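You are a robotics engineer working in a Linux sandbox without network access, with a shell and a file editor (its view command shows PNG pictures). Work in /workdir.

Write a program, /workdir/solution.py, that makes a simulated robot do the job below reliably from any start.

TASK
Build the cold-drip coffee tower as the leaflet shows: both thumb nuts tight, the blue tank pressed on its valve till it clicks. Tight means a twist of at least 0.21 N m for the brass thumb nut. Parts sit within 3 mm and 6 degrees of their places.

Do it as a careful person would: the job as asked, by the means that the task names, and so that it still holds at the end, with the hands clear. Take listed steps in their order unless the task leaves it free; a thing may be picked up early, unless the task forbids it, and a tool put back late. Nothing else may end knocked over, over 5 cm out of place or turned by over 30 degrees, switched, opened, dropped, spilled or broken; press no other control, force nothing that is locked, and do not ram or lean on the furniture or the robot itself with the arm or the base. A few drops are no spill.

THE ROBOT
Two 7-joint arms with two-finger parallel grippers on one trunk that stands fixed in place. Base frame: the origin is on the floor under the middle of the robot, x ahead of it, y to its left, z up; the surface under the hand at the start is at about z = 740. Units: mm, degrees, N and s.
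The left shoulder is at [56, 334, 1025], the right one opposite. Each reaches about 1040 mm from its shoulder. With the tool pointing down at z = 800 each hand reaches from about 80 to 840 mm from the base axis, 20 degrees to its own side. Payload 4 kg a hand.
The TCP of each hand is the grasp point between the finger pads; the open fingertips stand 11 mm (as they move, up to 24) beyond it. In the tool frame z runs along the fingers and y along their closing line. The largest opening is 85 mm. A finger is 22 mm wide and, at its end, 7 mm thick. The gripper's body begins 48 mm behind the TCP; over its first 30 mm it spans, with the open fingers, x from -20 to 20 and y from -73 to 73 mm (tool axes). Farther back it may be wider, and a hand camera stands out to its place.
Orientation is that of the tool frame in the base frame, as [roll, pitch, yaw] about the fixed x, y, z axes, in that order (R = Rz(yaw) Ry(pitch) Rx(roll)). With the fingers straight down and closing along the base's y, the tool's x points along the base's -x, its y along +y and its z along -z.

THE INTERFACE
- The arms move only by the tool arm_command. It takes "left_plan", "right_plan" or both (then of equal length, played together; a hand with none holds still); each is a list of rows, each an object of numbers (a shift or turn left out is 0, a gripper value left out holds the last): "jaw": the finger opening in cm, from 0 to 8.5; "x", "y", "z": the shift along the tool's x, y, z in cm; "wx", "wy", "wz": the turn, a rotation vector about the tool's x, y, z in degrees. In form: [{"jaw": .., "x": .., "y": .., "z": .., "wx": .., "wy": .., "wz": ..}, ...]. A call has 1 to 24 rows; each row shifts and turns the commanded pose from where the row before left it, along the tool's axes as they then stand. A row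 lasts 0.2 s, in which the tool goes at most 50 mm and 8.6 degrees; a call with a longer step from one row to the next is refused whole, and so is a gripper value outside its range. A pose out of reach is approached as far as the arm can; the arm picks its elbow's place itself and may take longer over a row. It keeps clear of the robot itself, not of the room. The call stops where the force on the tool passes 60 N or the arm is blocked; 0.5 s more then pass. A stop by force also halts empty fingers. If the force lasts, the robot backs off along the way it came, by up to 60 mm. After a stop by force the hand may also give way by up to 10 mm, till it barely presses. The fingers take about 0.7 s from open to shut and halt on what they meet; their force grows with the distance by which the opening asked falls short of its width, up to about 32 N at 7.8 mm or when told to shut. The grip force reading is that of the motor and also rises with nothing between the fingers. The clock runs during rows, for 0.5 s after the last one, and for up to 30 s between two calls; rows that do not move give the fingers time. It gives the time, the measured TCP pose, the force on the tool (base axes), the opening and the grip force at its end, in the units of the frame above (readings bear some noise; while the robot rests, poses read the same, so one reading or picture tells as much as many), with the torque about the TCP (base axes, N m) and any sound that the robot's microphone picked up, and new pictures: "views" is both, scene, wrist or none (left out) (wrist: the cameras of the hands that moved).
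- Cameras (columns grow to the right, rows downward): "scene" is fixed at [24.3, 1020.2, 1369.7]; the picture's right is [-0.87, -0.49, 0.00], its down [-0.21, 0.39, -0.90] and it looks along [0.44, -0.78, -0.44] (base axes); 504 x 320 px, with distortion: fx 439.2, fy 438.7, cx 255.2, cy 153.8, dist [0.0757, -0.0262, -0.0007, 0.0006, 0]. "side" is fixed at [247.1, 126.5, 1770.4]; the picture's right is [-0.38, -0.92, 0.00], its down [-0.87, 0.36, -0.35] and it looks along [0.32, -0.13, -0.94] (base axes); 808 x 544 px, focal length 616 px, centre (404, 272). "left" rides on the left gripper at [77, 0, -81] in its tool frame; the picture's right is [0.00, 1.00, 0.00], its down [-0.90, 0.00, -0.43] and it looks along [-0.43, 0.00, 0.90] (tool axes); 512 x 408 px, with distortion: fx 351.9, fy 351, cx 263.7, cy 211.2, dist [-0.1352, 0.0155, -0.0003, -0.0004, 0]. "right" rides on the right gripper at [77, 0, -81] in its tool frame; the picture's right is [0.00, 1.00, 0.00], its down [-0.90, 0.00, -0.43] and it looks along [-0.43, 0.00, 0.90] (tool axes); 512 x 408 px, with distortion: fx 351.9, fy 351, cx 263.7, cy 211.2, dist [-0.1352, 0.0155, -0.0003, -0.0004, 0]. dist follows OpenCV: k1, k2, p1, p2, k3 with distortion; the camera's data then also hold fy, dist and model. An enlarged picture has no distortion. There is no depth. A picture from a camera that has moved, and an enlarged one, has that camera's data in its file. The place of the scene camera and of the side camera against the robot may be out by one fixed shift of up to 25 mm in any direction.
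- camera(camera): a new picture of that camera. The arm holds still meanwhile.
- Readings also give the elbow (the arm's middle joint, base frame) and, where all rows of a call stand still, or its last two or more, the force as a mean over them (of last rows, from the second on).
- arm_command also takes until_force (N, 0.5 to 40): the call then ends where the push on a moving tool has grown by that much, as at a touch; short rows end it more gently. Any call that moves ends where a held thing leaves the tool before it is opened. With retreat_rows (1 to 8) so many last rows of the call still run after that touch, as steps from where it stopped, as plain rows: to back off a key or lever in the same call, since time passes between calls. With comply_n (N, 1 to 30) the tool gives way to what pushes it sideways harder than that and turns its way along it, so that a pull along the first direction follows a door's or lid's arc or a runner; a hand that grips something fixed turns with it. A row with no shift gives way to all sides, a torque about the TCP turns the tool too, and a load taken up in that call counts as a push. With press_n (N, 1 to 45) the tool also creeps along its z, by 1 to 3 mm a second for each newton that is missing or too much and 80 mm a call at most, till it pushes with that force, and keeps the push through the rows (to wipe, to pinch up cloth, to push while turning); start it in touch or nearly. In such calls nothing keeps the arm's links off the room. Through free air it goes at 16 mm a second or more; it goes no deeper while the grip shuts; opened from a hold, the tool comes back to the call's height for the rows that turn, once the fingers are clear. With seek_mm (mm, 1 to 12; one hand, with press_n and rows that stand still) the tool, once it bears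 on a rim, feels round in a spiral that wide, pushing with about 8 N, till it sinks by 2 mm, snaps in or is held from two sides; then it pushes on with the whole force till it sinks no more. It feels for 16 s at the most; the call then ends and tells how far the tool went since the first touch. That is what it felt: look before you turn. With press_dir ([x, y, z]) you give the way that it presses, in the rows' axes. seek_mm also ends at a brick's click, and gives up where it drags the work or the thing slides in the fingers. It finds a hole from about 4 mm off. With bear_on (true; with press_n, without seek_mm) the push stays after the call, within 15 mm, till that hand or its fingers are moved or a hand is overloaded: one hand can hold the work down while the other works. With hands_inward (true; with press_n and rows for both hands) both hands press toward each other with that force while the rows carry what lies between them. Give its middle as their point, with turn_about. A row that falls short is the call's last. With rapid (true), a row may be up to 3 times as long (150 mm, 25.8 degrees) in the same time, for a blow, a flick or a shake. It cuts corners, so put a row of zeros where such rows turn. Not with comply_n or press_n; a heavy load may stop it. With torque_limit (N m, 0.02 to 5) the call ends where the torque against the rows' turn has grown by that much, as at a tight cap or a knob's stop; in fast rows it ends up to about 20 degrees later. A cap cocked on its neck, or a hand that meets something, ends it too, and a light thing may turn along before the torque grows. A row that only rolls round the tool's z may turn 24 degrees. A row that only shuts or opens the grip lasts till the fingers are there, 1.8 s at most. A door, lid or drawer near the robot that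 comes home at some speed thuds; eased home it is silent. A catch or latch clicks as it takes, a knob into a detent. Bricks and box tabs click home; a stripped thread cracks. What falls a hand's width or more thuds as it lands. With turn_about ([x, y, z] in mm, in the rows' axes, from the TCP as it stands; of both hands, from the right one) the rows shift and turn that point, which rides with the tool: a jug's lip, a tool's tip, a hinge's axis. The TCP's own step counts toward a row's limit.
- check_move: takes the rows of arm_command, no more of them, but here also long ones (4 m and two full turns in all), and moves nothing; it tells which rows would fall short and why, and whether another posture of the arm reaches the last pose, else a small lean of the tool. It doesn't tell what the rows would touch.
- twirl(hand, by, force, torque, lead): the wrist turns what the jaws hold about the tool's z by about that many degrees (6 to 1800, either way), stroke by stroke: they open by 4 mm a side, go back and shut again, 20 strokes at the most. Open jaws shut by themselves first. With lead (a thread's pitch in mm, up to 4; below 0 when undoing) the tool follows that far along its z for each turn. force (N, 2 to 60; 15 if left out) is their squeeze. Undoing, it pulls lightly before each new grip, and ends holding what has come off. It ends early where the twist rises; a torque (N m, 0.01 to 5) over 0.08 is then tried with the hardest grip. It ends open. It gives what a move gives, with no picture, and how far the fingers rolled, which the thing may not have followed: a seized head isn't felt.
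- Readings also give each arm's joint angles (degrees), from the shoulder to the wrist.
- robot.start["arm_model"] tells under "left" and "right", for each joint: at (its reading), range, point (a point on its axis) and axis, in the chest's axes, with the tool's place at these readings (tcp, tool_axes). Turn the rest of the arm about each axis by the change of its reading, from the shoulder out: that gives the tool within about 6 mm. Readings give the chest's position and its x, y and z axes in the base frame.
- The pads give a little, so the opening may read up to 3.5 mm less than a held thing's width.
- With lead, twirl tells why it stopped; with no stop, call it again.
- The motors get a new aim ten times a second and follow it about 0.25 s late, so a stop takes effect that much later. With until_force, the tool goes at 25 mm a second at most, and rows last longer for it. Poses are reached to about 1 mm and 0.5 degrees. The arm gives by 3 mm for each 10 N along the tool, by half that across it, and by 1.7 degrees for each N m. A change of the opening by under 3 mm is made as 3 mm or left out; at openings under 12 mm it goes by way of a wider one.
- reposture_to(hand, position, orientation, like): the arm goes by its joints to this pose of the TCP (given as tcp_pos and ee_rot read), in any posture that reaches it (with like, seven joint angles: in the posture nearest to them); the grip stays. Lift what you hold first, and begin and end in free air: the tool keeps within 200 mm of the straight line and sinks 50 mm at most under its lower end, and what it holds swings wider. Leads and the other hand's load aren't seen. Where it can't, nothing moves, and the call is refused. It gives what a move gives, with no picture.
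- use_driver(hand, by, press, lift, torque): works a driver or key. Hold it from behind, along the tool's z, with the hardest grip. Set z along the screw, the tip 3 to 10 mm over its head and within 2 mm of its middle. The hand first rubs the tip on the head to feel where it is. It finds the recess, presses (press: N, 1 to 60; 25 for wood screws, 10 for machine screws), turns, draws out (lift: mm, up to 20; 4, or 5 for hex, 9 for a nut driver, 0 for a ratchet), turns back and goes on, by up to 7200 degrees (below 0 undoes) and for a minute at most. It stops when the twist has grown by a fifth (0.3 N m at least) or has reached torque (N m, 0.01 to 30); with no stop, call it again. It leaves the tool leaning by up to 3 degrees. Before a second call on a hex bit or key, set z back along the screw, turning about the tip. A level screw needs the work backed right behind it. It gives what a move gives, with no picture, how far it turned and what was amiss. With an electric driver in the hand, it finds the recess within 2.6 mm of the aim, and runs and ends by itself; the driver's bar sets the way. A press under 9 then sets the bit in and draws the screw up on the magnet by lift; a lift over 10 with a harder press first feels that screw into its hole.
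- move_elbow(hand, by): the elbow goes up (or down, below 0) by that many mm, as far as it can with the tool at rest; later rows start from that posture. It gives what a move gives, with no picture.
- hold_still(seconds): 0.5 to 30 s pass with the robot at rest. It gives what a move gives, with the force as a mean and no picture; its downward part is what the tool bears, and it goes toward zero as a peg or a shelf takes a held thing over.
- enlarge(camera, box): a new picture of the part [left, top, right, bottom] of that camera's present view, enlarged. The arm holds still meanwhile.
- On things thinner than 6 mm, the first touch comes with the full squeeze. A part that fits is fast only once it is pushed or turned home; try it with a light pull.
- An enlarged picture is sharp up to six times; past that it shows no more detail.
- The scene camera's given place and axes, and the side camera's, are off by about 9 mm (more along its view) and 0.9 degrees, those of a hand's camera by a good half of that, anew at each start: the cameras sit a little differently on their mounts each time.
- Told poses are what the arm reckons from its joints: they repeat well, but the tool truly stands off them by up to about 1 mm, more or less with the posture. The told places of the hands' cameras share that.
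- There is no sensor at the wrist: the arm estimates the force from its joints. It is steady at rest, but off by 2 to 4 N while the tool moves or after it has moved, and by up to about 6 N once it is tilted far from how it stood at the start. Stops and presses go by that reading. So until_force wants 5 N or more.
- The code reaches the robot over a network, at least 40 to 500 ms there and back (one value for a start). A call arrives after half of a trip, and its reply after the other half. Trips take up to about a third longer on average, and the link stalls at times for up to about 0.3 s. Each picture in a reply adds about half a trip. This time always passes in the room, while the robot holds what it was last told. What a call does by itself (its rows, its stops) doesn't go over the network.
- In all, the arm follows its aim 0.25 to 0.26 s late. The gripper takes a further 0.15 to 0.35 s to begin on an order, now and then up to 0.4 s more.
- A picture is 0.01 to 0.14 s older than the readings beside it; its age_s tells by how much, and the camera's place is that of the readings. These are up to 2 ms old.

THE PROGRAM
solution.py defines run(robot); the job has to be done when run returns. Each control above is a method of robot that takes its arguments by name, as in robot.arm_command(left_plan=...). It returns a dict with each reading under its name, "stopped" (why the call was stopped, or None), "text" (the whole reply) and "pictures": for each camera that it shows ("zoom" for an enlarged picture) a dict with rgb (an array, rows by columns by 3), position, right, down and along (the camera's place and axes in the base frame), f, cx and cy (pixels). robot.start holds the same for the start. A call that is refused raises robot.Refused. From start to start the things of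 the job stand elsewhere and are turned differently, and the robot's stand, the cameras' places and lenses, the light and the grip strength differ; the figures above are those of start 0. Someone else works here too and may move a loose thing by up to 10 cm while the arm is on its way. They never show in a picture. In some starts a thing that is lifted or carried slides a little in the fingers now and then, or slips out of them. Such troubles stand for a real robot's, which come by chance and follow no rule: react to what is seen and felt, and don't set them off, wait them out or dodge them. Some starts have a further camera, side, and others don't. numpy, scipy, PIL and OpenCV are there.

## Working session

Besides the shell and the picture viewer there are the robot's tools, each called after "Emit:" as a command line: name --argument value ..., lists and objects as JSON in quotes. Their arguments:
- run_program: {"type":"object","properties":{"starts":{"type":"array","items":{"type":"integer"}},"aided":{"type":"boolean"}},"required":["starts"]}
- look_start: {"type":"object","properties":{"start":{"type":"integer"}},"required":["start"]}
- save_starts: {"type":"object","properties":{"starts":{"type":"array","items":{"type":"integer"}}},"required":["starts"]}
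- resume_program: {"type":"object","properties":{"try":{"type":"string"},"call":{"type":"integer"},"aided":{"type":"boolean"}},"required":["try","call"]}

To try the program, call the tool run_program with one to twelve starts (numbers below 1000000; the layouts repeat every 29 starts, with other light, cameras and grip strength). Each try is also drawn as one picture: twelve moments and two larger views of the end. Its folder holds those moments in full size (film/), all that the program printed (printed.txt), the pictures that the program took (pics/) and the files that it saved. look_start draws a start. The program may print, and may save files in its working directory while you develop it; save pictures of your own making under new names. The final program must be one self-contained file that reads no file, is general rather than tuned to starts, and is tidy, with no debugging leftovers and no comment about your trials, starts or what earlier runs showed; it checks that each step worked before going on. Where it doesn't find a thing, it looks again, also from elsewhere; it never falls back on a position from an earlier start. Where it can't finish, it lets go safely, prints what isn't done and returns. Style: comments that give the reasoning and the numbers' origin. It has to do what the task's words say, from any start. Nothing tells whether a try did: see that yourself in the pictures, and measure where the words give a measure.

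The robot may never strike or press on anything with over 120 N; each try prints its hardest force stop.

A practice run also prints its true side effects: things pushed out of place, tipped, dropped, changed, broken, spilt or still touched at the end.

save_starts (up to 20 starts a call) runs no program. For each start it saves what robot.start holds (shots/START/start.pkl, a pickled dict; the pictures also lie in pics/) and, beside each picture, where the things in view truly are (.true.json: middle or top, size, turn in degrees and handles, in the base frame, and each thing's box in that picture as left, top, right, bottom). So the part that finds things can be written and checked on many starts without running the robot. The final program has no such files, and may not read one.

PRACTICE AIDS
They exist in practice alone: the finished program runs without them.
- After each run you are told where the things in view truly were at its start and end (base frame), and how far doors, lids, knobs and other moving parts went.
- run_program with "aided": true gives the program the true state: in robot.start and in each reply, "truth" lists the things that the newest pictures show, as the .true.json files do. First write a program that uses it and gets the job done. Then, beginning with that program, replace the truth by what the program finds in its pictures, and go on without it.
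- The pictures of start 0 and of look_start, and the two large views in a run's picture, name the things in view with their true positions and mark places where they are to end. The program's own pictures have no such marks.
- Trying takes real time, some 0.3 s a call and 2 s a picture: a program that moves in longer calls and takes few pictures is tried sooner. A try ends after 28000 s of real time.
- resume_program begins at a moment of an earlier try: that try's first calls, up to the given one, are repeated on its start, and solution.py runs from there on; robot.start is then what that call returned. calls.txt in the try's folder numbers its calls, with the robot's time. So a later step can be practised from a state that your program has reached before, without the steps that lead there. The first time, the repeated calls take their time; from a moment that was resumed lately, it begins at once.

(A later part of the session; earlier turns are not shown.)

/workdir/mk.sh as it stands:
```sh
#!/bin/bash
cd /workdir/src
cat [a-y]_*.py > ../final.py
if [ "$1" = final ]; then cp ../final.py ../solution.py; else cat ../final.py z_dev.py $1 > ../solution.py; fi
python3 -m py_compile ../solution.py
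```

```bash
cd /workdir; ./mk.sh; cat src/a_model.py
```

```text
"""Builds the cold-drip coffee tower with the two hand cameras.

The table is surveyed, each camera's mount is calibrated, and the parts are
stacked in the leaflet's order. Every part is looked at before it is gripped,
in the hand, and in its seat, and the seat is confirmed by the depth at which
the part bears. A part that is moved, slips or falls over is searched for and
stood up again. Lengths are mm, angles degrees, forces N.

A hand's pose is (x, y, z, azimuth, pitch): the azimuth is the direction of the
camera's side of the gripper, and the pitch swings the fingertips that way. The
closing line stays level, so a part set down at the pitch it was picked with
stands upright.
"""
import re
from collections import Counter
from contextlib import contextmanager, suppress
from copy import copy
from dataclasses import dataclass, replace
from functools import lru_cache
from itertools import combinations

import cv2
import numpy as np
from scipy.ndimage import maximum_filter
from scipy.optimize import least_squares, milp
from scipy.spatial import ConvexHull
from scipy.spatial.transform import Rotation

TABLE = 740.0  # its height, as the task gives it


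class Trouble(Exception):
    """A step did not work out; the message says how."""


# ---------------------------------------------------------------- geometry

def wrap(angle):
    return (angle + 180) % 360 - 180


def heading(angle):
    """Level unit vectors for an array of azimuths."""
    a = np.radians(angle)
    return np.stack([np.cos(a), np.sin(a), 0 * a], -1)


def unit(v):
    return v / np.linalg.norm(v, axis=-1, keepdims=True)


def spin(rotvec):
    return Rotation.from_rotvec(rotvec, degrees=True).as_matrix()


def angle_about(a, b, axis):
    return np.degrees(np.arctan2((np.cross(a, b) * axis).sum(-1), (a * b).sum(-1)))


def angle_between(a, b):
    return np.degrees(np.arctan2(np.linalg.norm(np.cross(a, b), axis=-1), (a * b).sum(-1)))


def tool_axes(pose):
    """The tool's axes, as columns, for an array of poses."""
    out = heading(pose[..., 3])
    pitch = np.radians(pose[..., 4:5])
    x = out * np.cos(pitch) + UP * np.sin(pitch)
    z = out * np.sin(pitch) - UP * np.cos(pitch)
    return np.stack([x, np.cross(z, x), z], -1)


def moved(pose, shift):
    return pose + np.append(shift, [0, 0])


def grid(*axes):
    return np.stack(np.meshgrid(*axes, indexing="ij"), -1).reshape(-1, len(axes))


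def spaced(low, high, step):
    return np.linspace(low, high, int(np.ceil((high - low) / step)) + 1)


UP = np.array([0.0, 0.0, 1.0])

# ------------------------------------------------------------------- parts

ALL, NEAR, FAR = 0, 1, -1  # the half of a rim that the part itself leaves in view
POST = 70.0                # the posts stand this far to each side of the ring


@dataclass(frozen=True)
class Kind:
    """A part's shape in its own frame: origin under its middle, x along it."""
    solids: tuple        # (x, half length, half width, rounding, top)
    rims: tuple = ()     # circular edges (x, radius, height, half in view)
    walls: tuple = ()    # cylinders seen in outline (x, radius, bottom, top)
    lines: tuple = ()    # straight edges (from, to)
    profile: tuple = ()  # a round part's whole contour (radius, height), for when it has fallen
    rings: tuple = ()    # further circles on that contour and in its ends
    rests: tuple = ()    # tilts in which it can lie, or from which it drops onto its foot
    face: tuple = ()     # a circle on which its colour shows (x, radius, height)
    tint: tuple = ()     # log ratios of that colour to the table's: green, red/green, blue/green
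    width: float = 0.0   # its width where it is gripped
    tip: float = 0.0     # the fingertips' height over its foot
    offset: float = 0.0  # the grip's distance from its middle, camera side
    lean: float = 45.0   # the largest pitch that it can be seated with
    seat: float = 0.0    # its foot's height over the table in the tower
    lead: float = 0.0    # the way down from the first possible touch to the seat

    @property
    def oblong(self):
        return self.solids[0][1] > 0

    @property
    def top(self):
        return max(solid[4] for solid in self.solids)

    @property
    def radius(self):
        return max(np.hypot(s[1], s[2]) + s[3] for s in self.solids)

    @property
    def hub(self):
        """The height of the middle of its widest stretch."""
        heights = [z for radius, z in self.profile if radius > self.radius - 1]
        return (heights[0] + heights[-1]) / 2


def cylinder(radius, top, x=0.0):
    return x, 0.0, 0.0, radius, top


def outline(half_length, half_width, z):
    corners = [(half_length * a, half_width * b, z) for a, b in ((1, 1), (-1, 1), (-1, -1), (1, -1))]
    return tuple(zip(corners, corners[1:] + corners[:1]))


def at_posts(*features):
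    return tuple((x, *rest) for x in (-POST, POST) for rest in features)


# The sizes are the parts' own, measured in close pictures from several sides to about
# 0.2 mm. Each seat is the sum of the heights under it, less the depth of its spigot.
KINDS = {
    "base": Kind(
        face=(0, 21, 22), tint=(-0.8, 0.39, -0.33),
        solids=((0, 100, 55, 0, 22), cylinder(33, 29))
        + at_posts((0, 0, 11, 113), (0, 0, 8, 196), (0, 0, 4, 218)),
        rims=((0, 29.5, 29, ALL), (0, 33, 29, ALL))
        + at_posts((11, 22, NEAR), (11, 113, NEAR), (8, 195, ALL), (3, 218, ALL)),
        walls=at_posts((11, 22, 112), (8, 113, 195), (4, 196, 217)),
        lines=outline(100, 55, 22)),
    "post": Kind(
        solids=(cylinder(8, 218),),
        rims=((0, 3, 218, ALL), (0, 8, 195, ALL)),
        walls=((0, 8, 170, 195), (0, 4, 196, 217)), width=16, tip=160),
    "carafe": Kind(
        profile=((27.3, 0), (28.5, 1.2), (28.6, 40), (28.7, 50), (28.4, 60)), rings=((28.5, 4), (25.3, 59.5)),
        rests=(90, 180),
        face=(0, 14, 3), tint=(-0.15, -0.06, 0.04),
        solids=(cylinder(28.5, 60),),
        rims=((0, 28.5, 60, ALL), (0, 25.5, 60, ALL), (0, 28.7, 50, ALL), (0, 28.7, 40, ALL),
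              (0, 28.5, 3, NEAR)),
        width=57, tip=40, seat=22, lead=7),
    "funnel": Kind(
        profile=((24, 0), (25, 8), (28.5, 8), (28.5, 16)), rings=((5, 0), (25, 16)), rests=(78, 180),
        face=(0, 14, 6), tint=(-1.6, 0, 0.07),
        solids=(cylinder(28.5, 16),),
        rims=((0, 28.5, 16, ALL), (0, 25, 16, ALL), (0, 18, 8, FAR), (0, 5, 0, ALL),
              (0, 28.5, 8, NEAR)),
        width=57, tip=7.5, seat=74, lead=8),
    "dark board": Kind(
        face=(42, 14, 12), tint=(-0.5, 0.35, -0.3),
        solids=((0, 90, 29, 0, 12),),
        rims=((0, 22.4, 12, ALL),) + at_posts((8.5, 12, ALL)),
        lines=outline(90, 29, 12), width=58, tip=2, offset=22, seat=112, lead=106),
    "cup": Kind(
        profile=((20.5, 0), (22, 1.5), (22, 22), (27, 22), (27, 54)), rings=((23.7, 53.3),), rests=(77, 90, 180),
        face=(0, 14, 22), tint=(-0.8, 0.55, -0.78),
        solids=(cylinder(27, 54),),
        rims=((0, 27, 54, ALL), (0, 24, 53.2, ALL), (0, 24, 26.5, ALL), (0, 18.7, 21.5, FAR),
              (0, 27, 21.5, NEAR)),
        width=54, tip=36, seat=102, lead=22),
    "filter": Kind(
        profile=((17.7, 0), (18, 2.5), (2.5, 2.5), (2.5, 29.5), (6.5, 29.5), (6.5, 40.3), (5.3, 41.5)),
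        rests=(12, 107, 180),
        face=(0, 13, 3), tint=(-0.2, -0.03, 0.09),
        solids=(cylinder(18, 3), cylinder(6.4, 42)),
        rims=((0, 18, 2.5, ALL), (0, 6.4, 40.5, ALL), (0, 5.5, 41.5, ALL), (0, 6.3, 29.7, NEAR)),
        walls=((0, 6.4, 30, 40),), width=13, tip=32, lean=5, seat=105.5, lead=51),
    "spreader": Kind(
        profile=((23, 0), (23.5, 7), (28.1, 7), (28.1, 15)), rings=((25, 15),), rests=(78, 180),
        face=(0, 21, 10), tint=(0.32, 0.04, -0.03),
        solids=(cylinder(28.1, 15),),
        rims=((0, 28.1, 15, ALL), (0, 25, 15, ALL), (0, 20, 6.5, FAR), (0, 28.1, 7, NEAR)),
        width=56, tip=6.5, seat=149, lead=7),
    "pale board": Kind(
        face=(42, 14, 12), tint=(0.45, 0.13, -0.35),
        solids=((0, 90, 29, 0, 12),),
        rims=((0, 8.4, 12, ALL),) + at_posts((4.5, 12, ALL)),
        lines=outline(90, 29, 12), width=58, tip=2, seat=196, lead=22),
    "nut": Kind(
        profile=((8.7, 0), (8.7, 4), (13.7, 4), (13.7, 14)), rings=((4.8, 0), (4.4, 14)), rests=(90, 180),
        face=(0, 9.5, 14), tint=(-0.1, 0.3, -1.25),
        solids=(cylinder(14, 14),),
        rims=((0, 13.7, 14, ALL), (0, 4.4, 14, ALL), (0, 13.6, 4, NEAR)),
        width=28, tip=3, lean=0, seat=215, lead=3),
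    "valve": Kind(
        profile=((2, 0), (8, 6), (8, 22), (18.8, 22), (18.8, 26), (7, 26), (7, 41), (5.7, 42)),
        rings=((7.1, 31.3), (7.1, 32.6)), rests=(57, 127, 180),
        face=(0, 13, 26), tint=(0, 0.05, -0.07),
        solids=(cylinder(19, 26), cylinder(7, 42)),
        rims=((0, 18.8, 26, ALL), (0, 5.7, 42, ALL), (0, 7, 41, ALL), (0, 7, 32, NEAR)),
        walls=((0, 7, 26, 41),), width=14, tip=29, seat=186, lead=22),
    "tank": Kind(
        profile=((28.5, 0), (28.5, 66)), rings=((7.5, 0), (25.5, 65.5)), rests=(90, 180),
        face=(0, 14, 33), tint=(-0.6, -0.52, 0.42),
        solids=(cylinder(28.5, 66),),
        rims=((0, 28.5, 66, ALL), (0, 25.5, 65.3, ALL), (0, 28.5, 1, NEAR), (0, 25.5, 12, FAR)),
        walls=((0, 28.5, 0, 66),), width=57, tip=42, seat=212, lead=16),
    "lid": Kind(
        profile=((24.3, 0), (25, 7), (28.5, 7), (28.5, 11.2), (8, 12), (8, 22), (6, 24)), rests=(70, 150, 180),
        face=(0, 19, 12), tint=(-0.8, 0.4, -0.34),
        solids=(cylinder(28.5, 12), cylinder(8, 24)),
        rims=((0, 28.5, 11.2, ALL), (0, 6, 24, ALL), (0, 8, 22, ALL), (0, 8, 12, NEAR)),
        width=16, tip=14, seat=271, lead=7),
    "tube": Kind(
        face=(0, 11, 28), tint=(0.4, 0.13, -0.35),
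        solids=(cylinder(14, 29),),
        rims=((0, 13.7, 28, ALL), (0, 8.5, 28, ALL))),
    "leaflet": Kind(
        solids=tuple((97 + d / 2, 97 - d / 2, 210, 0, 2 * d + 45) for d in range(0, 111, 22)),
        lines=(((0, -210, 0), (0, 210, 0)), ((0, -210, 0), (100, -210, 198)), ((0, 210, 0), (100, 210, 198)))),
}


@dataclass(eq=False)
class Thing:
    name: str
    place: np.ndarray  # the middle of its foot
    axes: np.ndarray
    fallen: bool = False

    @property
    def kind(self):
        return KINDS[self.name]

    @property
    def yaw(self):
        return np.degrees(np.arctan2(-self.axes[0, 1], self.axes[1, 1]))

    @property
    def tilt(self):
        return angle_between(self.axes[:, 2], UP)

    @property
    def middle(self):
        return self.to_world(UP * self.kind.top / 2)

    @property
    def bottom(self):
        return self.corners()[:, 2].min()

    @property
    def width(self):
        """Its width between the fingers; a fallen part is taken where it is widest."""
        return 2 * self.kind.radius if self.fallen else self.kind.width

    @property
    def astray(self):
        """Whether it does anything but stand on the table."""
        return self.fallen or self.place[2] > TABLE + 2

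    def is_at(self, seat):
        """Whether it is in a seat; on the seat's rim it would be, or seem, 3 mm or more away."""
        miss = self.place - seat.place
        if self.name == "nut":  # at any height on its thread
            miss[2] = max(miss[2], 0)
        return not self.fallen and np.linalg.norm(miss) < 2.8 and self.place[2] > seat.place[2] - 10

    def is_twin(self, other):
        """Whether another thing of about its size takes up the same room."""
        return abs(self.kind.radius - other.kind.radius) < 3 and np.linalg.norm(self.middle - other.middle) < 10

    def to_world(self, points):
        return self.place + np.asarray(points, float) @ self.axes.T

    def footing(self, index=0):
        """Points round the foot of one of its solids."""
        x, half_length, half_width, radius, _ = self.kind.solids[index]
        if radius:
            return self.to_world([x, 0, 0] + radius * heading(spaced(0, 340, 20)))
        sides = [np.linspace(a, b, 20) for a, b in outline(half_length, half_width, 0)]
        return self.to_world([x, 0, 0] + np.vstack(sides))

    def bodies(self):
        """For each of its solids, points whose hull holds it."""
        if self.fallen:
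            circles = [self.to_world(radius * heading(spaced(0, 340, 20)) + UP * z) for radius, z in self.kind.profile]
            return [np.vstack(pair) for pair in zip(circles, circles[1:])]
        return [np.vstack([self.footing(i), self.footing(i) + solid[4] * self.axes[:, 2]])
                for i, solid in enumerate(self.kind.solids)]

    def corners(self):
        return np.vstack(self.bodies())

    def overlaps(self, other):
        return any(next(a.gaps(np.vstack([b.middle, (b.middle + 3 * b.bodies()[0]) / 4])))[0].min() <= 0
                   for a, b in ((self, other), (other, self)))

    def gaps(self, points, posts_only=False):
        """For each of its solids: the points' level distance from it, and its top."""
        if self.fallen:
            spread = np.linalg.norm((self.corners() - self.middle)[:, :2], axis=1).max()
            yield np.linalg.norm((points - self.middle)[..., :2], axis=-1) - spread, self.corners()[:, 2].max()
            return
        local = (points - self.place) @ self.axes
        for x, half_length, half_width, radius, top in self.kind.solids:
            if posts_only and x == 0:
                continue
            along = np.maximum(abs(local[..., 0] - x) - half_length, 0)
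            across = np.maximum(abs(local[..., 1]) - half_width, 0)
            yield np.hypot(along, across) - radius, self.place[2] + top

    def edges(self, eye):
        """Points on the edges that an eye there sees, and the edges' directions."""
        kind, eye = self.kind, (eye - self.place) @ self.axes
        rims, walls = kind.rims, kind.walls
        if self.fallen:
            rims = [(0, *circle, ALL) for circle in kind.profile + kind.rings]
            walls = [(0, radius, bottom, top) for (radius, bottom), (upper, top) in zip(kind.profile, kind.profile[1:])
                     if top > bottom + 2 and abs(upper - radius) < 1]
        points, tangents, lines = [], [], list(kind.lines)
        for x, radius, z, half in rims:
            out = heading(np.linspace(0, 360, int(16 + 1.5 * radius), endpoint=False))
            rim = [x, 0, z] + radius * out
            seen = half * ((eye - rim) * out).sum(1) >= 0
            points.append(rim[seen])
            tangents.append(np.cross(UP, out[seen]))
        for x, radius, bottom, top in walls:
            distance = np.hypot(eye[0] - x, eye[1])
            if distance > 2 * radius:
                toward, aside = np.arctan2(eye[1], eye[0] - x), np.arccos(radius / distance)
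                for out in heading(np.degrees([toward - aside, toward + aside])):
                    lines.append(([x, 0, bottom] + radius * out, [x, 0, top] + radius * out))
        for a, b in np.array(lines, float):
            count = int(np.clip(np.linalg.norm(b - a) / 5, 4, 24))
            points.append(np.linspace(a, b, count + 2)[1:-1])
            tangents.append(np.tile(unit(b - a), (count, 1)))
        points, tangents = np.vstack(points), np.vstack(tangents)
        if self.fallen:  # which of them it hides itself is found along the lines of sight
            x, y, z = (points[:, None] + unit(eye - points)[:, None] * np.geomspace(1, 60, 30)[:, None]).T
            radii, heights = np.transpose(kind.profile)
            seen = (np.hypot(x, y) > np.interp(z, heights, radii, 0, 0) - 0.3).all(0)
            points, tangents = points[seen], tangents[seen]
        return self.to_world(points), tangents @ self.axes.T


def standing(name, xy, yaw=0.0, height=0.0):
    return Thing(name, np.array([xy[0], xy[1], TABLE + height], float), spin(UP * yaw))


def lying(name, xy, azimuth, tilt, floor=TABLE):
    """A round part with its middle over xy, tilted so that its foot points along the azimuth."""
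    thing = Thing(name, np.zeros(3), spin(UP * azimuth) @ spin([0, -tilt, 0]), fallen=True)
    thing.place = np.append(xy[:2] - thing.middle[:2], floor - thing.bottom)
    return thing


# -------------------------------------------------------------------- hand

UPPER_ARM, FOREARM, WRIST = 420.8, 314.4, 309.5  # from the robot's arm model


def shoulder_of(side):
    """Where the arm model's first three axes meet; side is 1 for the left arm, -1 for the right."""
    return np.array([58.0, 335.0 * side, 1025.0])


def tip_length(opening):
    """How far the fingertips stand beyond the TCP; the linkage advances them as they shut."""
    return np.interp(opening, [10, 28, 40, 57, 70, 85], [24.3, 23.5, 22.3, 19.5, 16, 11])


@lru_cache
def finger_points(opening, side):
    """One finger with its links and its half of the palm, in the tool frame."""
    inner, tip = opening / 2, tip_length(opening)
    knuckle = max(inner + 35, 69)
    # Cuts across it, from the palm to the tip: z, half thickness in x, least and greatest y.
    cuts = np.array([(-105, 20, 0, 38), (-90, 20, 0, knuckle), (-73, 20, 0, knuckle), (-48, 20, 0, inner + 35),
                     (tip - 45, 16, inner, inner + 35), (tip - 32, 13.5, inner, inner + 15),
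                     (tip - 7, 11, inner, inner + 13), (tip, 11, inner, inner + 7)])
    layers = np.vstack([np.linspace(a, b, int((b[0] - a[0]) / 9) + 2)[1:] for a, b in zip(cuts, cuts[1:])])
    return np.vstack([grid([-half, 0, half], side * spaced(low, min(high, 75), 9), [z])
                      for z, half, low, high in layers])


def hand_points(openings):
    """Points on those faces of the hand that can come down on something."""
    def slab(x0, x1, half_width, *levels):
        return grid(spaced(x0, x1, 8), spaced(-half_width, half_width, 8), levels)

    ring = heading(spaced(0, 348, 12))
    body = [radius * ring + UP * z for radius, z in
            ((28, -105), (38, -105), (38, -125), (42, -150), (46, -190), (46, -240), (50, -300))]
    fingers = [finger_points(opening, side) for opening in openings for side in (1, -1)]
    return np.vstack([*fingers, *body,
                      slab(63, 98, 14, -83), slab(35, 63, 10, -112),     # camera and its strut
                      slab(-55, -31, 18, -84), slab(-55, -55, 18, -122),  # cable box
                      slab(40, 80, 47, -145)])                            # the arm's vision module


def posture(side, pose, swivel=15):
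    """Joint angles, shoulder-to-wrist distance, elbow and wrist for an array of poses.

    The elbow is taken as up and swivelled outward by some degrees, as the arm likes to stand.
    """
    axes = tool_axes(pose)
    shoulder = shoulder_of(side)
    wrist = pose[..., :3] - WRIST * axes[..., 2]
    stretch = np.linalg.norm(wrist - shoulder, axis=-1, keepdims=True)
    line = (wrist - shoulder) / stretch
    outward = unit(np.cross(UP, line))
    rise = np.cos(np.radians(swivel)) * np.cross(line, outward) + np.sin(np.radians(swivel)) * side * outward
    along = np.minimum((UPPER_ARM ** 2 - FOREARM ** 2 + stretch ** 2) / (2 * stretch), UPPER_ARM - 1)
    elbow = shoulder + along * line + np.sqrt(UPPER_ARM ** 2 - along ** 2) * rise
    upper, fore, fingers = unit(elbow - shoulder), unit(wrist - elbow), axes[..., 2]
    hinges = [unit(np.cross(a, b)) for a, b in ((UP, upper), (upper, fore), (fore, fingers))]
    joints = np.stack([
        -side * np.degrees(np.arctan2(upper[..., 1], upper[..., 0])), angle_about(UP, upper, hinges[0]),
        side * angle_about(hinges[0], hinges[1], upper), angle_about(upper, fore, hinges[1]),
        side * angle_about(hinges[1], hinges[2], fore), angle_about(fore, fingers, hinges[2]),
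        side * angle_about(hinges[2], -axes[..., 1], fingers)], -1)
    return joints, stretch[..., 0], elbow, wrist


def skew(thing, azimuth):
    """How far an azimuth is off a board's length, whichever end it points to."""
    return wrap(2 * (azimuth - thing.yaw)) / 2 * thing.name.endswith("board")


def pad_pose(point, azimuth, pitch, width, floor):
    """Poses with a point 11 mm in from each edge of the pads, or as low as they may go over a floor."""
    pose = np.stack(np.broadcast_arrays(0.0, 0.0, 0.0, azimuth, pitch), -1)
    axes = tool_axes(pose)
    spare = point[..., 2:] - 11 * abs(axes[..., 2, :]).sum(-1, keepdims=True) - floor - 2
    pose[..., :3] = point - np.minimum(spare, 0) * UP - (tip_length(width - 1) - 11) * axes[..., 2]
    return pose


def grip_pose(thing, azimuth, pitch):
    """The poses that put the pads on a thing, for arrays of azimuths and pitches."""
    kind = thing.kind
    if thing.fallen:
        return pad_pose(thing.to_world(UP * kind.hub), azimuth, pitch, thing.width, thing.bottom)
    azimuth, pitch = np.broadcast_arrays(azimuth, pitch)
    pose = np.stack([0 * pitch, 0 * pitch, 0 * pitch, azimuth, pitch], -1).astype(float)
    axes = tool_axes(pose)
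    # A pitched pad touches nearer its low corner, so that it still covers flat parts.
    corner = np.minimum(7, pitch / 5)[..., None]
    height = kind.tip + (11 - corner) * np.sin(np.radians(pitch))[..., None]
    offset = kind.offset * heading(azimuth - skew(thing, azimuth))
    pose[..., :3] = (thing.place + height * UP + offset
                     + corner * axes[..., 0] - tip_length(kind.width - 1) * axes[..., 2])
    return pose
```

```bash
cd /workdir; cat src/b_vision.py src/c_arm.py
```

```text
# ------------------------------------------------------------------ vision

SLIDE = np.eye(6)[:2]           # twists (shift, turn) of a round thing on a level
SLIDE_TURN = np.eye(6)[[0, 1, 5]]
FOUND = 0.5                     # the least edge match of a thing that is there: a quarter of its edges


class View:
    """An enlarged (so undistorted) picture of a hand camera."""

    def __init__(self, picture, arm):
        self.arm, self.rgb = arm, picture["rgb"]
        self.focal, self.centre = picture["f"], np.array([picture["cx"], picture["cy"]])
        self.told_place = np.array(picture["position"], float)
        self.told_axes = np.array([picture[k] for k in ("right", "down", "along")], float)
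        self.clear = np.ones(self.rgb.shape[:2], np.float32)
        for side in (1, -1):
            finger = finger_points(arm.opening, side)
            self.hide([arm.to_world(finger[(finger[:, 2] > -50) & (abs(finger[:, 1]) >= arm.opening / 2)])])

    @property
    def eye(self):
        return self.told_place + self.arm.mount[:3] @ self.told_axes

    def project(self, points):
        axes = spin(self.arm.mount[3:]) @ self.told_axes
        local = (points - self.eye) @ axes.T
        return self.focal * local[..., :2] / np.maximum(local[..., 2:], 1) + self.centre

    def hide(self, bodies):
        """Marks the parts of the picture that bodies with these corners cover."""
        self.clear, self.fields = self.clear.copy(), {}
        for corners in bodies:
            hull = cv2.convexHull(np.clip(self.project(corners), -9000, 9000).astype(np.int32))
            cv2.fillConvexPoly(self.clear, hull, 0)
        return self

    def sample(self, image, pixels):
        flat = pixels.reshape(-1, pixels.shape[-2], 2).astype(np.float32)
        rows = [cv2.remap(image, flat[i:i + 30000], None, cv2.INTER_LINEAR) for i in range(0, len(flat), 30000)]
        return np.concatenate(rows).reshape(pixels.shape[:-1] + image.shape[2:])

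    def edge_field(self, blur):
        """Edge directions as double-angle vectors, so that grain averages to nothing.

        Each edge is divided by the edge energy round it. Clear glass then counts as
        much as black plastic, whatever the light.
        """
        if 0 not in self.fields:
            image = cv2.GaussianBlur(self.rgb.astype(np.float32), (0, 0), 0.8)
            gx, gy = cv2.Scharr(image, -1, 1, 0) / 32, cv2.Scharr(image, -1, 0, 1) / 32
            xx, yy, xy = (gx * gx).sum(2), (gy * gy).sum(2), (gx * gy).sum(2)
            around = cv2.GaussianBlur(xx + yy, (0, 0), 3) + 3 * np.median(xx + yy) + 0.5
            self.fields[0] = np.dstack([xx - yy, 2 * xy]) * (self.clear / around)[..., None]
        if blur not in self.fields:
            self.fields[blur] = cv2.GaussianBlur(self.fields[0], (0, 0), blur)
        return self.fields[blur]

    def edge_match(self, points, tangents, blur=0):
        """How well an edge runs through each point: about 2 on a clean one, 0 on none."""
        pixels = self.project(points)
        dx, dy = np.moveaxis(self.project(points + 0.2 * tangents) - pixels, -1, 0)
        found = self.sample(self.edge_field(blur), pixels)
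        return (found[..., 0] * (dy * dy - dx * dx) - found[..., 1] * 2 * dx * dy) / (dx * dx + dy * dy + 1e-9)

    def circle_match(self, radius):
        """For each pixel, how well an edge runs round it at that many pixels."""
        y, x = np.mgrid[-int(radius) - 1:int(radius) + 2, -int(radius) - 1:int(radius) + 2]
        squared = x * x + y * y + 1e-6
        ring = np.maximum(0, 1 - abs(np.sqrt(squared) - radius))
        return sum(cv2.filter2D(self.edge_field(0.6)[..., i], -1, ring * wave / squared / ring.sum())
                   for i, wave in enumerate((x * x - y * y, 2 * x * y)))

    def shows(self, points):
        """The share of the points that are in the picture and not hidden."""
        return self.sample(self.clear, self.project(points)).mean()

    def colour(self, points):
        """The median log colour of the points in view, as green, red/green, blue/green."""
        pixels = self.project(points)
        seen = self.sample(self.rgb, pixels)[self.sample(self.clear, pixels) > 0.99]
        if len(seen) < 4:
            return np.full(3, np.nan)
        red, green, blue = np.median(np.log(seen + 12.0), 0)  # the 12 tames the grain in black
        return np.array([green, red - green, blue - green])

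    def tint(self, thing):
        """A thing's colour against the table round it, which cancels exposure and cast."""
        x, radius, z = thing.kind.face
        out = thing.footing() - thing.place
        return (self.colour(thing.to_world([x, 0, z] + radius * heading(spaced(0, 345, 15))))
                - self.colour(thing.place + out + 22 * unit(out)))


def fit(views, thing, twists, spans):
    """Moves a model along the given twists till its edges lie on those in the views.

    Returns the moved thing and its mean edge match, which is low if it is mostly hidden.
    """
    edges = [thing.edges(view.eye) for view in views]
    pivot = edges[0][0].mean(0)
    pixels = [np.linalg.norm(pivot - view.eye) / view.focal for view in views]  # their size there
    # Turns count by how far they move the thing's rim.
    per_unit = np.hypot(np.linalg.norm(twists[:, :3], axis=1),
                        np.radians(thing.kind.radius) * np.linalg.norm(twists[:, 3:], axis=1))
    spans = np.array(spans) * per_unit

    def matches(tries, step):
        motion = (tries / per_unit) @ twists
        turns, places = spin(motion[:, 3:]).transpose(0, 2, 1), (pivot + motion[:, :3])[:, None]
        return np.mean([view.edge_match((points - pivot) @ turns + places, tangents @ turns,
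                                        max(0.6, round(0.5 * step / pixel, 1))).mean(1)
                        for view, pixel, (points, tangents) in zip(views, pixels, edges)], 0)

    # A coarse search, whose best few peaks and the first guess are each refined.
    step = max(1.0, 1.5 * min(pixels), (np.prod(2 * spans) / 1500) ** (1 / len(spans)))
    ticks = [np.arange(-n, n + 1) * step for n in np.ceil(spans / step)]
    tries = grid(*ticks)
    score = matches(tries, step)
    peaks = np.flatnonzero(score == maximum_filter(score.reshape([len(t) for t in ticks]), 3).ravel())
    best = np.vstack([0 * spans, tries[peaks[np.argsort(-score[peaks])[:3]]]])
    while step > 0.3 * min(pixels):
        step /= 2
        tries = best[:, None] + grid(*[[-step, 0, step]] * len(spans))
        score = matches(np.vstack(tries), step).reshape(len(best), -1)
        best = tries[np.arange(len(best)), score.argmax(1)]
    motion = best[(score.max(1) - 0.1 * np.linalg.norm(best / spans.max(), axis=1)).argmax()] / per_unit @ twists
    turn = spin(motion[3:])
    found = replace(thing, place=pivot + motion[:3] + turn @ (thing.place - pivot), axes=turn @ thing.axes)
    total = seen = count = 0
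    for view in views:
        points, tangents = found.edges(view.eye)
        total += view.edge_match(points, tangents, 0.6).sum()
        seen += view.sample(view.clear, view.project(points)).sum()
        count += len(points)
    return found, total / max(seen, 0.35 * count)


# The hand's turn against the arm, its height, and its shift back and aside from a mark.
# Near and far sights part a turn of the camera from a shift; sights in the picture's
# corners give its roll and its shift along the view.
CALIBRATION_POSES = ((-105, 100, 60, 0), (-105, 110, 0, 60), (-105, 270, 0, 0),
                     (0, 270, 40, 110), (0, 270, 40, -110), (0, 100, 0, 0),
                     (105, 100, 60, 0), (105, 110, 0, -60), (105, 270, 0, 0))


def solve_mount(arm, mark, views):
    """Sets the mount and the mark's place so that all sights agree; False if they don't."""
    middle = mark.kind.rims[0][2] * UP
    for span in (13, 2, 1):  # at first the told mount's error, seen from 270 mm, is searched
        sights = []
        for view in views:
            found, match = fit([view], mark, np.eye(6)[:3], [span, span, span / 2])
            if match > FOUND:
                centre = found.to_world(middle)
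                sights.append((view, view.project(centre), np.linalg.norm(centre - view.eye)))
        if len(sights) < len(views) - 2:
            break

        def misses(x):
            arm.mount, point = x[:6], np.append(x[6:], TABLE) + middle
            rows = [np.append((view.project(point) - pixel) * distance / view.focal,
                              0.2 * (np.linalg.norm(point - view.eye) - distance))  # size gives distance less well
                    for view, pixel, distance in sights]
            return np.concatenate(rows + [x[:3] * 0.03, x[3:6] * 0.2])  # a weak pull to the told mount

        result = least_squares(misses, np.append(arm.mount, mark.place[:2]), loss="soft_l1", f_scale=0.3)
        arm.mount, mark.place = result.x[:6], np.append(result.x[6:], TABLE)
    else:
        if np.percentile(abs(result.fun), 90) < 0.6:
            return True
    arm.mount = np.zeros(6)
    return False


# --------------------------------------------------------------------- arm

MAX_STRETCH = 727.0  # shoulder to wrist; the elbow is then still bent by 17 degrees


class Arm:
    """One arm with its gripper and camera.

    Rows are relative, so a move to a pose starts from the measured one. That is
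    right in free air only; in contact the arm is shifted by given amounts.
    """

    def __init__(self, robot, name, readings):
        self.robot, self.name, self.readings = robot, name, readings
        self.side = 1 if name == "left" else -1
        self.shoulder = shoulder_of(self.side)[:2]
        self.mount = np.zeros(6)  # the camera's true shift and turn, in its own axes
        self.load = None          # the thing in the fingers
        self.origin = None        # the pose in which it was gripped
        self.least = 0.0          # the opening under which it is gone
        self.hold = None          # its place and axes in the tool frame
        self.bias = np.zeros(3)   # how far a sight of it in the air is off, in that frame
        self.match = 0.0          # its edge match when it was gripped
        self.clicked = False      # whether a click was heard since then
        lens = robot.start["pictures"][name]
        self.lens = lens
        self.lens_place = (np.array(lens["position"]) - self.place) @ self.axes
        self.lens_axes = np.array([lens[k] for k in ("right", "down", "along")]) @ self.axes

    def reading(self, key):
        return self.readings[f"{self.name}_{key}"]

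    @property
    def place(self):
        return np.array(self.reading("tcp_pos"), float)

    @property
    def axes(self):
        return Rotation.from_euler("xyz", self.reading("ee_rot"), degrees=True).as_matrix()

    @property
    def pose(self):
        axes = self.axes
        return np.append(self.place, np.degrees([np.arctan2(axes[0, 1], -axes[1, 1]),
                                                 np.arctan2(axes[2, 0], -axes[2, 2])]))

    @property
    def opening(self):
        return self.reading("width")

    @property
    def holding(self):
        return self.load is not None and self.opening > self.least

    def to_world(self, points):
        return self.place + points @ self.axes.T

    def held(self):
        """Where the load is now."""
        place, axes = self.hold
        return replace(self.load, place=self.to_world(place), axes=self.axes @ axes)

    def load_points(self):
        """The load's corners in the tool frame, as a list that is empty without one."""
        return [(self.held().corners() - self.place) @ self.axes] if self.load else []

    def take(self, thing, least):
        self.load, self.origin, self.least, self.clicked = thing, self.pose, least, False
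        self.note_hold(thing)

    def note_hold(self, thing):
        self.hold = (thing.place - self.place) @ self.axes, self.axes.T @ thing.axes

    def call(self, control, **arguments):
        try:
            reply = getattr(self.robot, control)(**arguments)
        except self.robot.Refused as refusal:
            raise Trouble(f"the {self.name} arm refused a move: {refusal}") from None
        self.readings.update(reply)
        self.clicked |= bool(re.search("heard:.*(snap|click)", reply["text"]))
        return reply

    def play(self, frames, jaw=None, **options):
        """Runs through (place, axes) frames, the first being where the tool is.

        Returns why the arm stopped, or None.
        """
        rows = []
        for (place, axes), (next_place, next_axes) in zip(frames, frames[1:]):
            shift = (next_place - place) @ axes / 10
            turn = Rotation.from_matrix(axes.T @ next_axes).as_rotvec(degrees=True)
            rows.append(dict(zip(("x", "y", "z", "wx", "wy", "wz"), map(float, [*shift, *turn]))))
        if jaw is not None:
            rows[0]["jaw"] = float(jaw) / 10
        for first in range(0, len(rows), 24):
            reply = self.call("arm_command", **{f"{self.name}_plan": rows[first:first + 24]}, **options)
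            if reply["stopped"]:
                return reply["stopped"]
        return None

    def follow(self, path, speed=40.0, **options):
        """Follows a list of poses, the first being the present one, easing in and out.

        The speed is in mm a row. It and the 7 degrees stay under a row's limits of 50 and 8.6.
        """
        path = np.array(path, float)
        steps = np.diff(path, axis=0)
        rows = np.maximum(np.linalg.norm(steps[:, :3], axis=1) / speed, np.linalg.norm(steps[:, 3:], axis=1) / 7)
        clock = np.append(0, np.cumsum(rows + 1e-6))
        pace = np.ones(1) / 3
        while pace.sum() < clock[-1]:
            ramp = np.arange(1, len(pace) + 2) / 3
            pace = np.minimum(1, np.minimum(ramp, ramp[::-1]))
        ticks = np.cumsum(pace) * clock[-1] / pace.sum()
        poses = np.stack([np.interp(ticks, clock, column) for column in path.T], -1)
        return self.play([(self.place, self.axes), *zip(poses[:, :3], tool_axes(poses))], **options)

    def move_to(self, pose, **options):
        start = self.pose
        start[3] = pose[3] + wrap(start[3] - pose[3])
        return self.follow([start, pose], **options)

    def shift(self, vector, speed=30.0, **options):
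        count = int(np.ceil(np.linalg.norm(vector) / speed + 1e-6))
        return self.play([(self.place + vector * i / count, self.axes) for i in range(count + 1)], **options)

    def settle(self, pose):
        """Brings the tool within 0.3 mm of a pose.

        The joints stick for steps under about 1 mm, so each correction is made at the
        end of a 4 mm swing that always comes from the same side.
        """
        goal = tool_axes(pose)
        swing = 4 * heading(self.bearing(pose) + 135) + 4 * UP
        for attempt in range(7):
            miss = pose[:3] - self.place
            twist = Rotation.from_matrix(goal @ self.axes.T).as_rotvec(degrees=True)
            if np.hypot(*miss[:2]) < 0.3 and abs(miss[2]) < 1 and np.linalg.norm(twist) < 0.3:
                return
            if np.linalg.norm(miss) > 20 or np.linalg.norm(twist) > 6:
                raise Trouble(f"the {self.name} arm does not get to its place")
            gain = 0.7 if attempt else 1.0
            away = self.place + swing, spin(UP) @ self.axes
            self.play([(self.place, self.axes), away, away,
                       (self.place + gain * miss, spin(gain * twist) @ self.axes)])

    def seek(self):
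        """Feels round for the hole that the load has just missed, pressing straight down."""
        start = self.place
        self.play([(start, self.axes)] * 2, press_n=10, seek_mm=4, press_dir=(-UP @ self.axes).tolist())
        if start[2] - self.place[2] < 2:  # it has found none, and may have drawn the holder aside
            self.shift((start - self.place) * [1, 1, 0])

    def set_jaw(self, opening):
        return self.play([(self.place, self.axes)] * 2, jaw=opening)

    def bearing(self, pose):
        return np.degrees(np.arctan2(pose[..., 1] - self.shoulder[1], pose[..., 0] - self.shoulder[0]))

    def distance(self, pose):
        return np.linalg.norm(pose[..., :2] - self.shoulder, axis=-1)

    def reposture(self, pose):
        """Goes to a pose by the joints, into the posture that the planner counts on, if there is a way."""
        angles = Rotation.from_matrix(tool_axes(pose)).as_euler("xyz", degrees=True)
        with suppress(Trouble):
            self.call("reposture_to", hand=self.name, position=pose[:3].tolist(), orientation=angles.tolist(),
                      like=posture(self.side, pose)[0].tolist())

    def look(self, points=None, margin=0.0):
        """A picture of all that the camera sees, or enlarged round the given points."""
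        size = np.array(self.lens["rgb"].shape[1::-1], float)
        low, high = np.zeros(2), size
        if points is not None:
            local = ((points - self.place) @ self.axes - self.lens_place) @ self.lens_axes.T
            local[:, 2] = np.maximum(local[:, 2], 20)
            pixels = cv2.projectPoints(local, np.zeros(3), np.zeros(3), np.array(
                [[self.lens["f"], 0, self.lens["cx"]], [0, self.lens["fy"], self.lens["cy"]], [0, 0, 1]]),
                np.array(self.lens["dist"], float))[0][:, 0]
            pad = margin * self.lens["f"] / local[:, 2].mean()
            low, high = np.clip(pixels.min(0) - pad, 0, size), np.clip(pixels.max(0) + pad, 0, size)
            half = size / 2 * np.clip(((high - low) / size).max(), 1 / 6, 1)  # sharp up to six times
            middle = np.clip((low + high) / 2, half, size - half)
            low, high = middle - half, middle + half
        reply = self.robot.enlarge(camera=self.name, box=[*map(float, low), *map(float, high)])
        return View(reply["pictures"]["zoom"], self)
```

Emit:
run_program --starts '[90,87,91,92]' --aided true

```text
start 90: the program ran to its end; ended at 1572 s after 628 calls; force stops 0; side effects: none; picture: runs/036_start90/film.png
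truly, at the start (base frame, mm): tower base middle [695.0, 56.0, 849.0], turned -100.0 degrees; clear carafe middle [519.0, 274.0, 770.0], turned 103.0 degrees; black funnel middle [530.0, 402.0, 748.0], turned -78.0 degrees; dark shelf board middle [674.0, 449.0, 746.0], turned -104.0 degrees; amber grounds cup middle [511.0, 88.0, 767.0], turned -23.0 degrees; mesh filter middle [821.0, 296.0, 761.0], turned -82.0 degrees; white drip spreader middle [673.0, 246.0, 747.0], turned -157.0 degrees; pale shelf board middle [562.0, -76.0, 746.0], turned -98.0 degrees; steel drip valve middle [773.0, -309.0, 761.0], turned 127.0 degrees; wooden tank lid middle [687.0, -231.0, 752.0], turned 29.0 degrees; brass thumb nut middle [603.0, -246.0, 747.0], turned 35.0 degrees; brass thumb nut middle [485.0, -34.0, 747.0], turned 82.0 degrees; blue water tank middle [719.0, -121.0, 773.0], turned -32.0 degrees
truly, at the end (base frame, mm): tower base middle [640.0, 81.0, 849.0], turned -124.0 degrees; clear carafe middle [639.0, 82.0, 792.0], turned 143.0 degrees; black funnel middle [640.0, 82.0, 822.0], turned -60.0 degrees; dark shelf board middle [640.0, 81.0, 858.0], turned -124.0 degrees; amber grounds cup middle [641.0, 81.0, 869.0], turned 77.0 degrees; mesh filter middle [641.0, 80.0, 866.0], turned -79.0 degrees; white drip spreader middle [641.0, 81.0, 896.0], turned 176.0 degrees; pale shelf board middle [640.0, 81.0, 942.0], turned 56.0 degrees; steel drip valve middle [641.0, 80.0, 947.0], turned 154.0 degrees; wooden tank lid middle [641.0, 81.0, 1023.0], turned 47.0 degrees; brass thumb nut middle [679.0, 139.0, 955.0], turned 52.0 degrees; brass thumb nut middle [600.0, 24.0, 955.0], turned 75.0 degrees; blue water tank middle [641.0, 80.0, 985.0], turned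 -20.0 degrees
The tower stands, with both nuts tight and the tank clicked home.

start 87: the program ran to its end; ended at 1196 s after 527 calls; force stops 0; side effects: none; picture: runs/036_start87/film.png
truly, at the start (base frame, mm): tower base middle [585.0, -19.0, 849.0], turned -89.0 degrees; clear carafe middle [386.0, 224.0, 770.0], turned 93.0 degrees; black funnel middle [513.0, 252.0, 748.0], turned -127.0 degrees; dark shelf board middle [451.0, 26.0, 746.0], turned -74.0 degrees; amber grounds cup middle [502.0, 366.0, 767.0], turned -151.0 degrees; mesh filter middle [719.0, -11.0, 761.0], turned 171.0 degrees; white drip spreader middle [645.0, 321.0, 747.0], turned 113.0 degrees; pale shelf board middle [487.0, -417.0, 746.0], turned -23.0 degrees; steel drip valve middle [562.0, -255.0, 761.0], turned 50.0 degrees; wooden tank lid middle [760.0, -217.0, 752.0], turned 39.0 degrees; brass thumb nut middle [351.0, -22.0, 747.0], turned -124.0 degrees; brass thumb nut middle [417.0, -168.0, 747.0], turned 177.0 degrees; blue water tank middle [670.0, 173.0, 773.0], turned -41.0 degrees
truly, at the end (base frame, mm): tower base middle [585.0, -19.0, 849.0], turned -89.0 degrees; clear carafe middle [586.0, -20.0, 792.0], turned 89.0 degrees; black funnel middle [586.0, -20.0, 822.0], turned -141.0 degrees; dark shelf board middle [586.0, -20.0, 858.0], turned -89.0 degrees; amber grounds cup middle [585.0, -20.0, 869.0], turned 173.0 degrees; mesh filter middle [585.0, -20.0, 866.0], turned -173.0 degrees; white drip spreader middle [586.0, -20.0, 896.0], turned 82.0 degrees; pale shelf board middle [586.0, -19.0, 942.0], turned 91.0 degrees; wooden tank lid middle [587.0, -18.0, 1023.0], turned 62.0 degrees; brass thumb nut middle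 [584.0, 51.0, 955.0], turned -107.0 degrees; brass thumb nut middle [587.0, -89.0, 955.0], turned 134.0 degrees; blue water tank middle [587.0, -19.0, 985.0], turned -55.0 degrees
The tower stands, with both nuts tight and the tank clicked home.

start 91: the program ran to its end; ended at 1631 s after 724 calls; force stops 0; side effects: none; picture: runs/036_start91/film.png
truly, at the start (base frame, mm): tower base middle [520.0, -47.0, 849.0], turned -71.0 degrees; clear carafe middle [586.0, 114.0, 770.0], turned 2.0 degrees; black funnel middle [796.0, 382.0, 748.0], turned 123.0 degrees; dark shelf board middle [547.0, 285.0, 746.0], turned 66.0 degrees; amber grounds cup middle [703.0, 89.0, 767.0], turned -38.0 degrees; mesh filter middle [676.0, -52.0, 761.0], turned -156.0 degrees; white drip spreader middle [719.0, 200.0, 747.0], turned 30.0 degrees; pale shelf board middle [702.0, -317.0, 746.0], turned -94.0 degrees; steel drip valve middle [594.0, -344.0, 761.0], turned 45.0 degrees; wooden tank lid middle [460.0, -237.0, 752.0], turned -52.0 degrees; brass thumb nut middle [470.0, -346.0, 747.0], turned -7.0 degrees; brass thumb nut middle [421.0, -366.0, 747.0], turned -7.0 degrees; blue water tank middle [657.0, -169.0, 773.0], turned 172.0 degrees
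truly, at the end (base frame, mm): tower base middle [520.0, -47.0, 849.0], turned -71.0 degrees; clear carafe middle [521.0, -47.0, 792.0], turned 6.0 degrees; black funnel middle [521.0, -47.0, 822.0], turned 120.0 degrees; dark shelf board middle [521.0, -47.0, 858.0], turned -71.0 degrees; amber grounds cup middle [521.0, -46.0, 869.0], turned -67.0 degrees; mesh filter middle [522.0, -46.0, 866.0], turned -130.0 degrees; white drip spreader middle [522.0, -46.0, 896.0], turned -3.0 degrees; pale shelf board middle [521.0, -46.0, 942.0], turned -71.0 degrees; steel drip valve middle [521.0, -47.0, 947.0], turned 64.0 degrees; wooden tank lid middle [521.0, -46.0, 1023.0], turned -49.0 degrees; brass thumb nut middle [497.0, 19.0, 955.0], turned 58.0 degrees; brass thumb nut middle [543.0, -113.0, 955.0], turned -4.0 degrees; blue water tank middle [521.0, -47.0, 985.0], turned -169.0 degrees
The tower stands, with both nuts tight and the tank clicked home.

start 92: the program ran to its end; ended at 1413 s after 659 calls; force stops 0; side effects: none; picture: runs/036_start92/film.png
truly, at the start (base frame, mm): tower base middle [729.0, -75.0, 849.0], turned 180.0 degrees; clear carafe middle [838.0, 141.0, 770.0], turned -10.0 degrees; black funnel middle [541.0, 9.0, 748.0], turned 120.0 degrees; dark shelf board middle [695.0, 179.0, 746.0], turned -22.0 degrees; amber grounds cup middle [526.0, 236.0, 767.0], turned -177.0 degrees; mesh filter middle [472.0, 130.0, 761.0], turned -81.0 degrees; white drip spreader middle [634.0, 69.0, 747.0], turned -78.0 degrees; pale shelf board middle [802.0, -294.0, 746.0], turned -96.0 degrees; steel drip valve middle [527.0, -234.0, 761.0], turned 20.0 degrees; wooden tank lid middle [691.0, -353.0, 752.0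], turned 132.0 degrees; brass thumb nut middle [594.0, -123.0, 747.0], turned 96.0 degrees; brass thumb nut middle [587.0, -366.0, 747.0], turned -19.0 degrees; blue water tank middle [707.0, -580.0, 773.0], turned -176.0 degrees
truly, at the end (base frame, mm): tower base middle [588.0, -97.0, 849.0], turned -176.0 degrees; clear carafe middle [589.0, -96.0, 792.0], turned -21.0 degrees; black funnel middle [589.0, -96.0, 822.0], turned 94.0 degrees; dark shelf board middle [588.0, -96.0, 858.0], turned 4.0 degrees; amber grounds cup middle [588.0, -97.0, 869.0], turned -180.0 degrees; mesh filter middle [589.0, -97.0, 866.0], turned -107.0 degrees; white drip spreader middle [588.0, -97.0, 896.0], turned -89.0 degrees; pale shelf board middle [588.0, -96.0, 942.0], turned -177.0 degrees; steel drip valve middle [589.0, -97.0, 947.0], turned 23.0 degrees; wooden tank lid middle [588.0, -96.0, 1023.0], turned 158.0 degrees; brass thumb nut middle [518.0, -101.0, 955.0], turned 83.0 degrees; brass thumb nut middle [658.0, -92.0, 955.0], turned -32.0 degrees; blue water tank middle [589.0, -97.0, 985.0], turned -128.0 degrees
The tower stands, with both nuts tight and the tank clicked home.
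```

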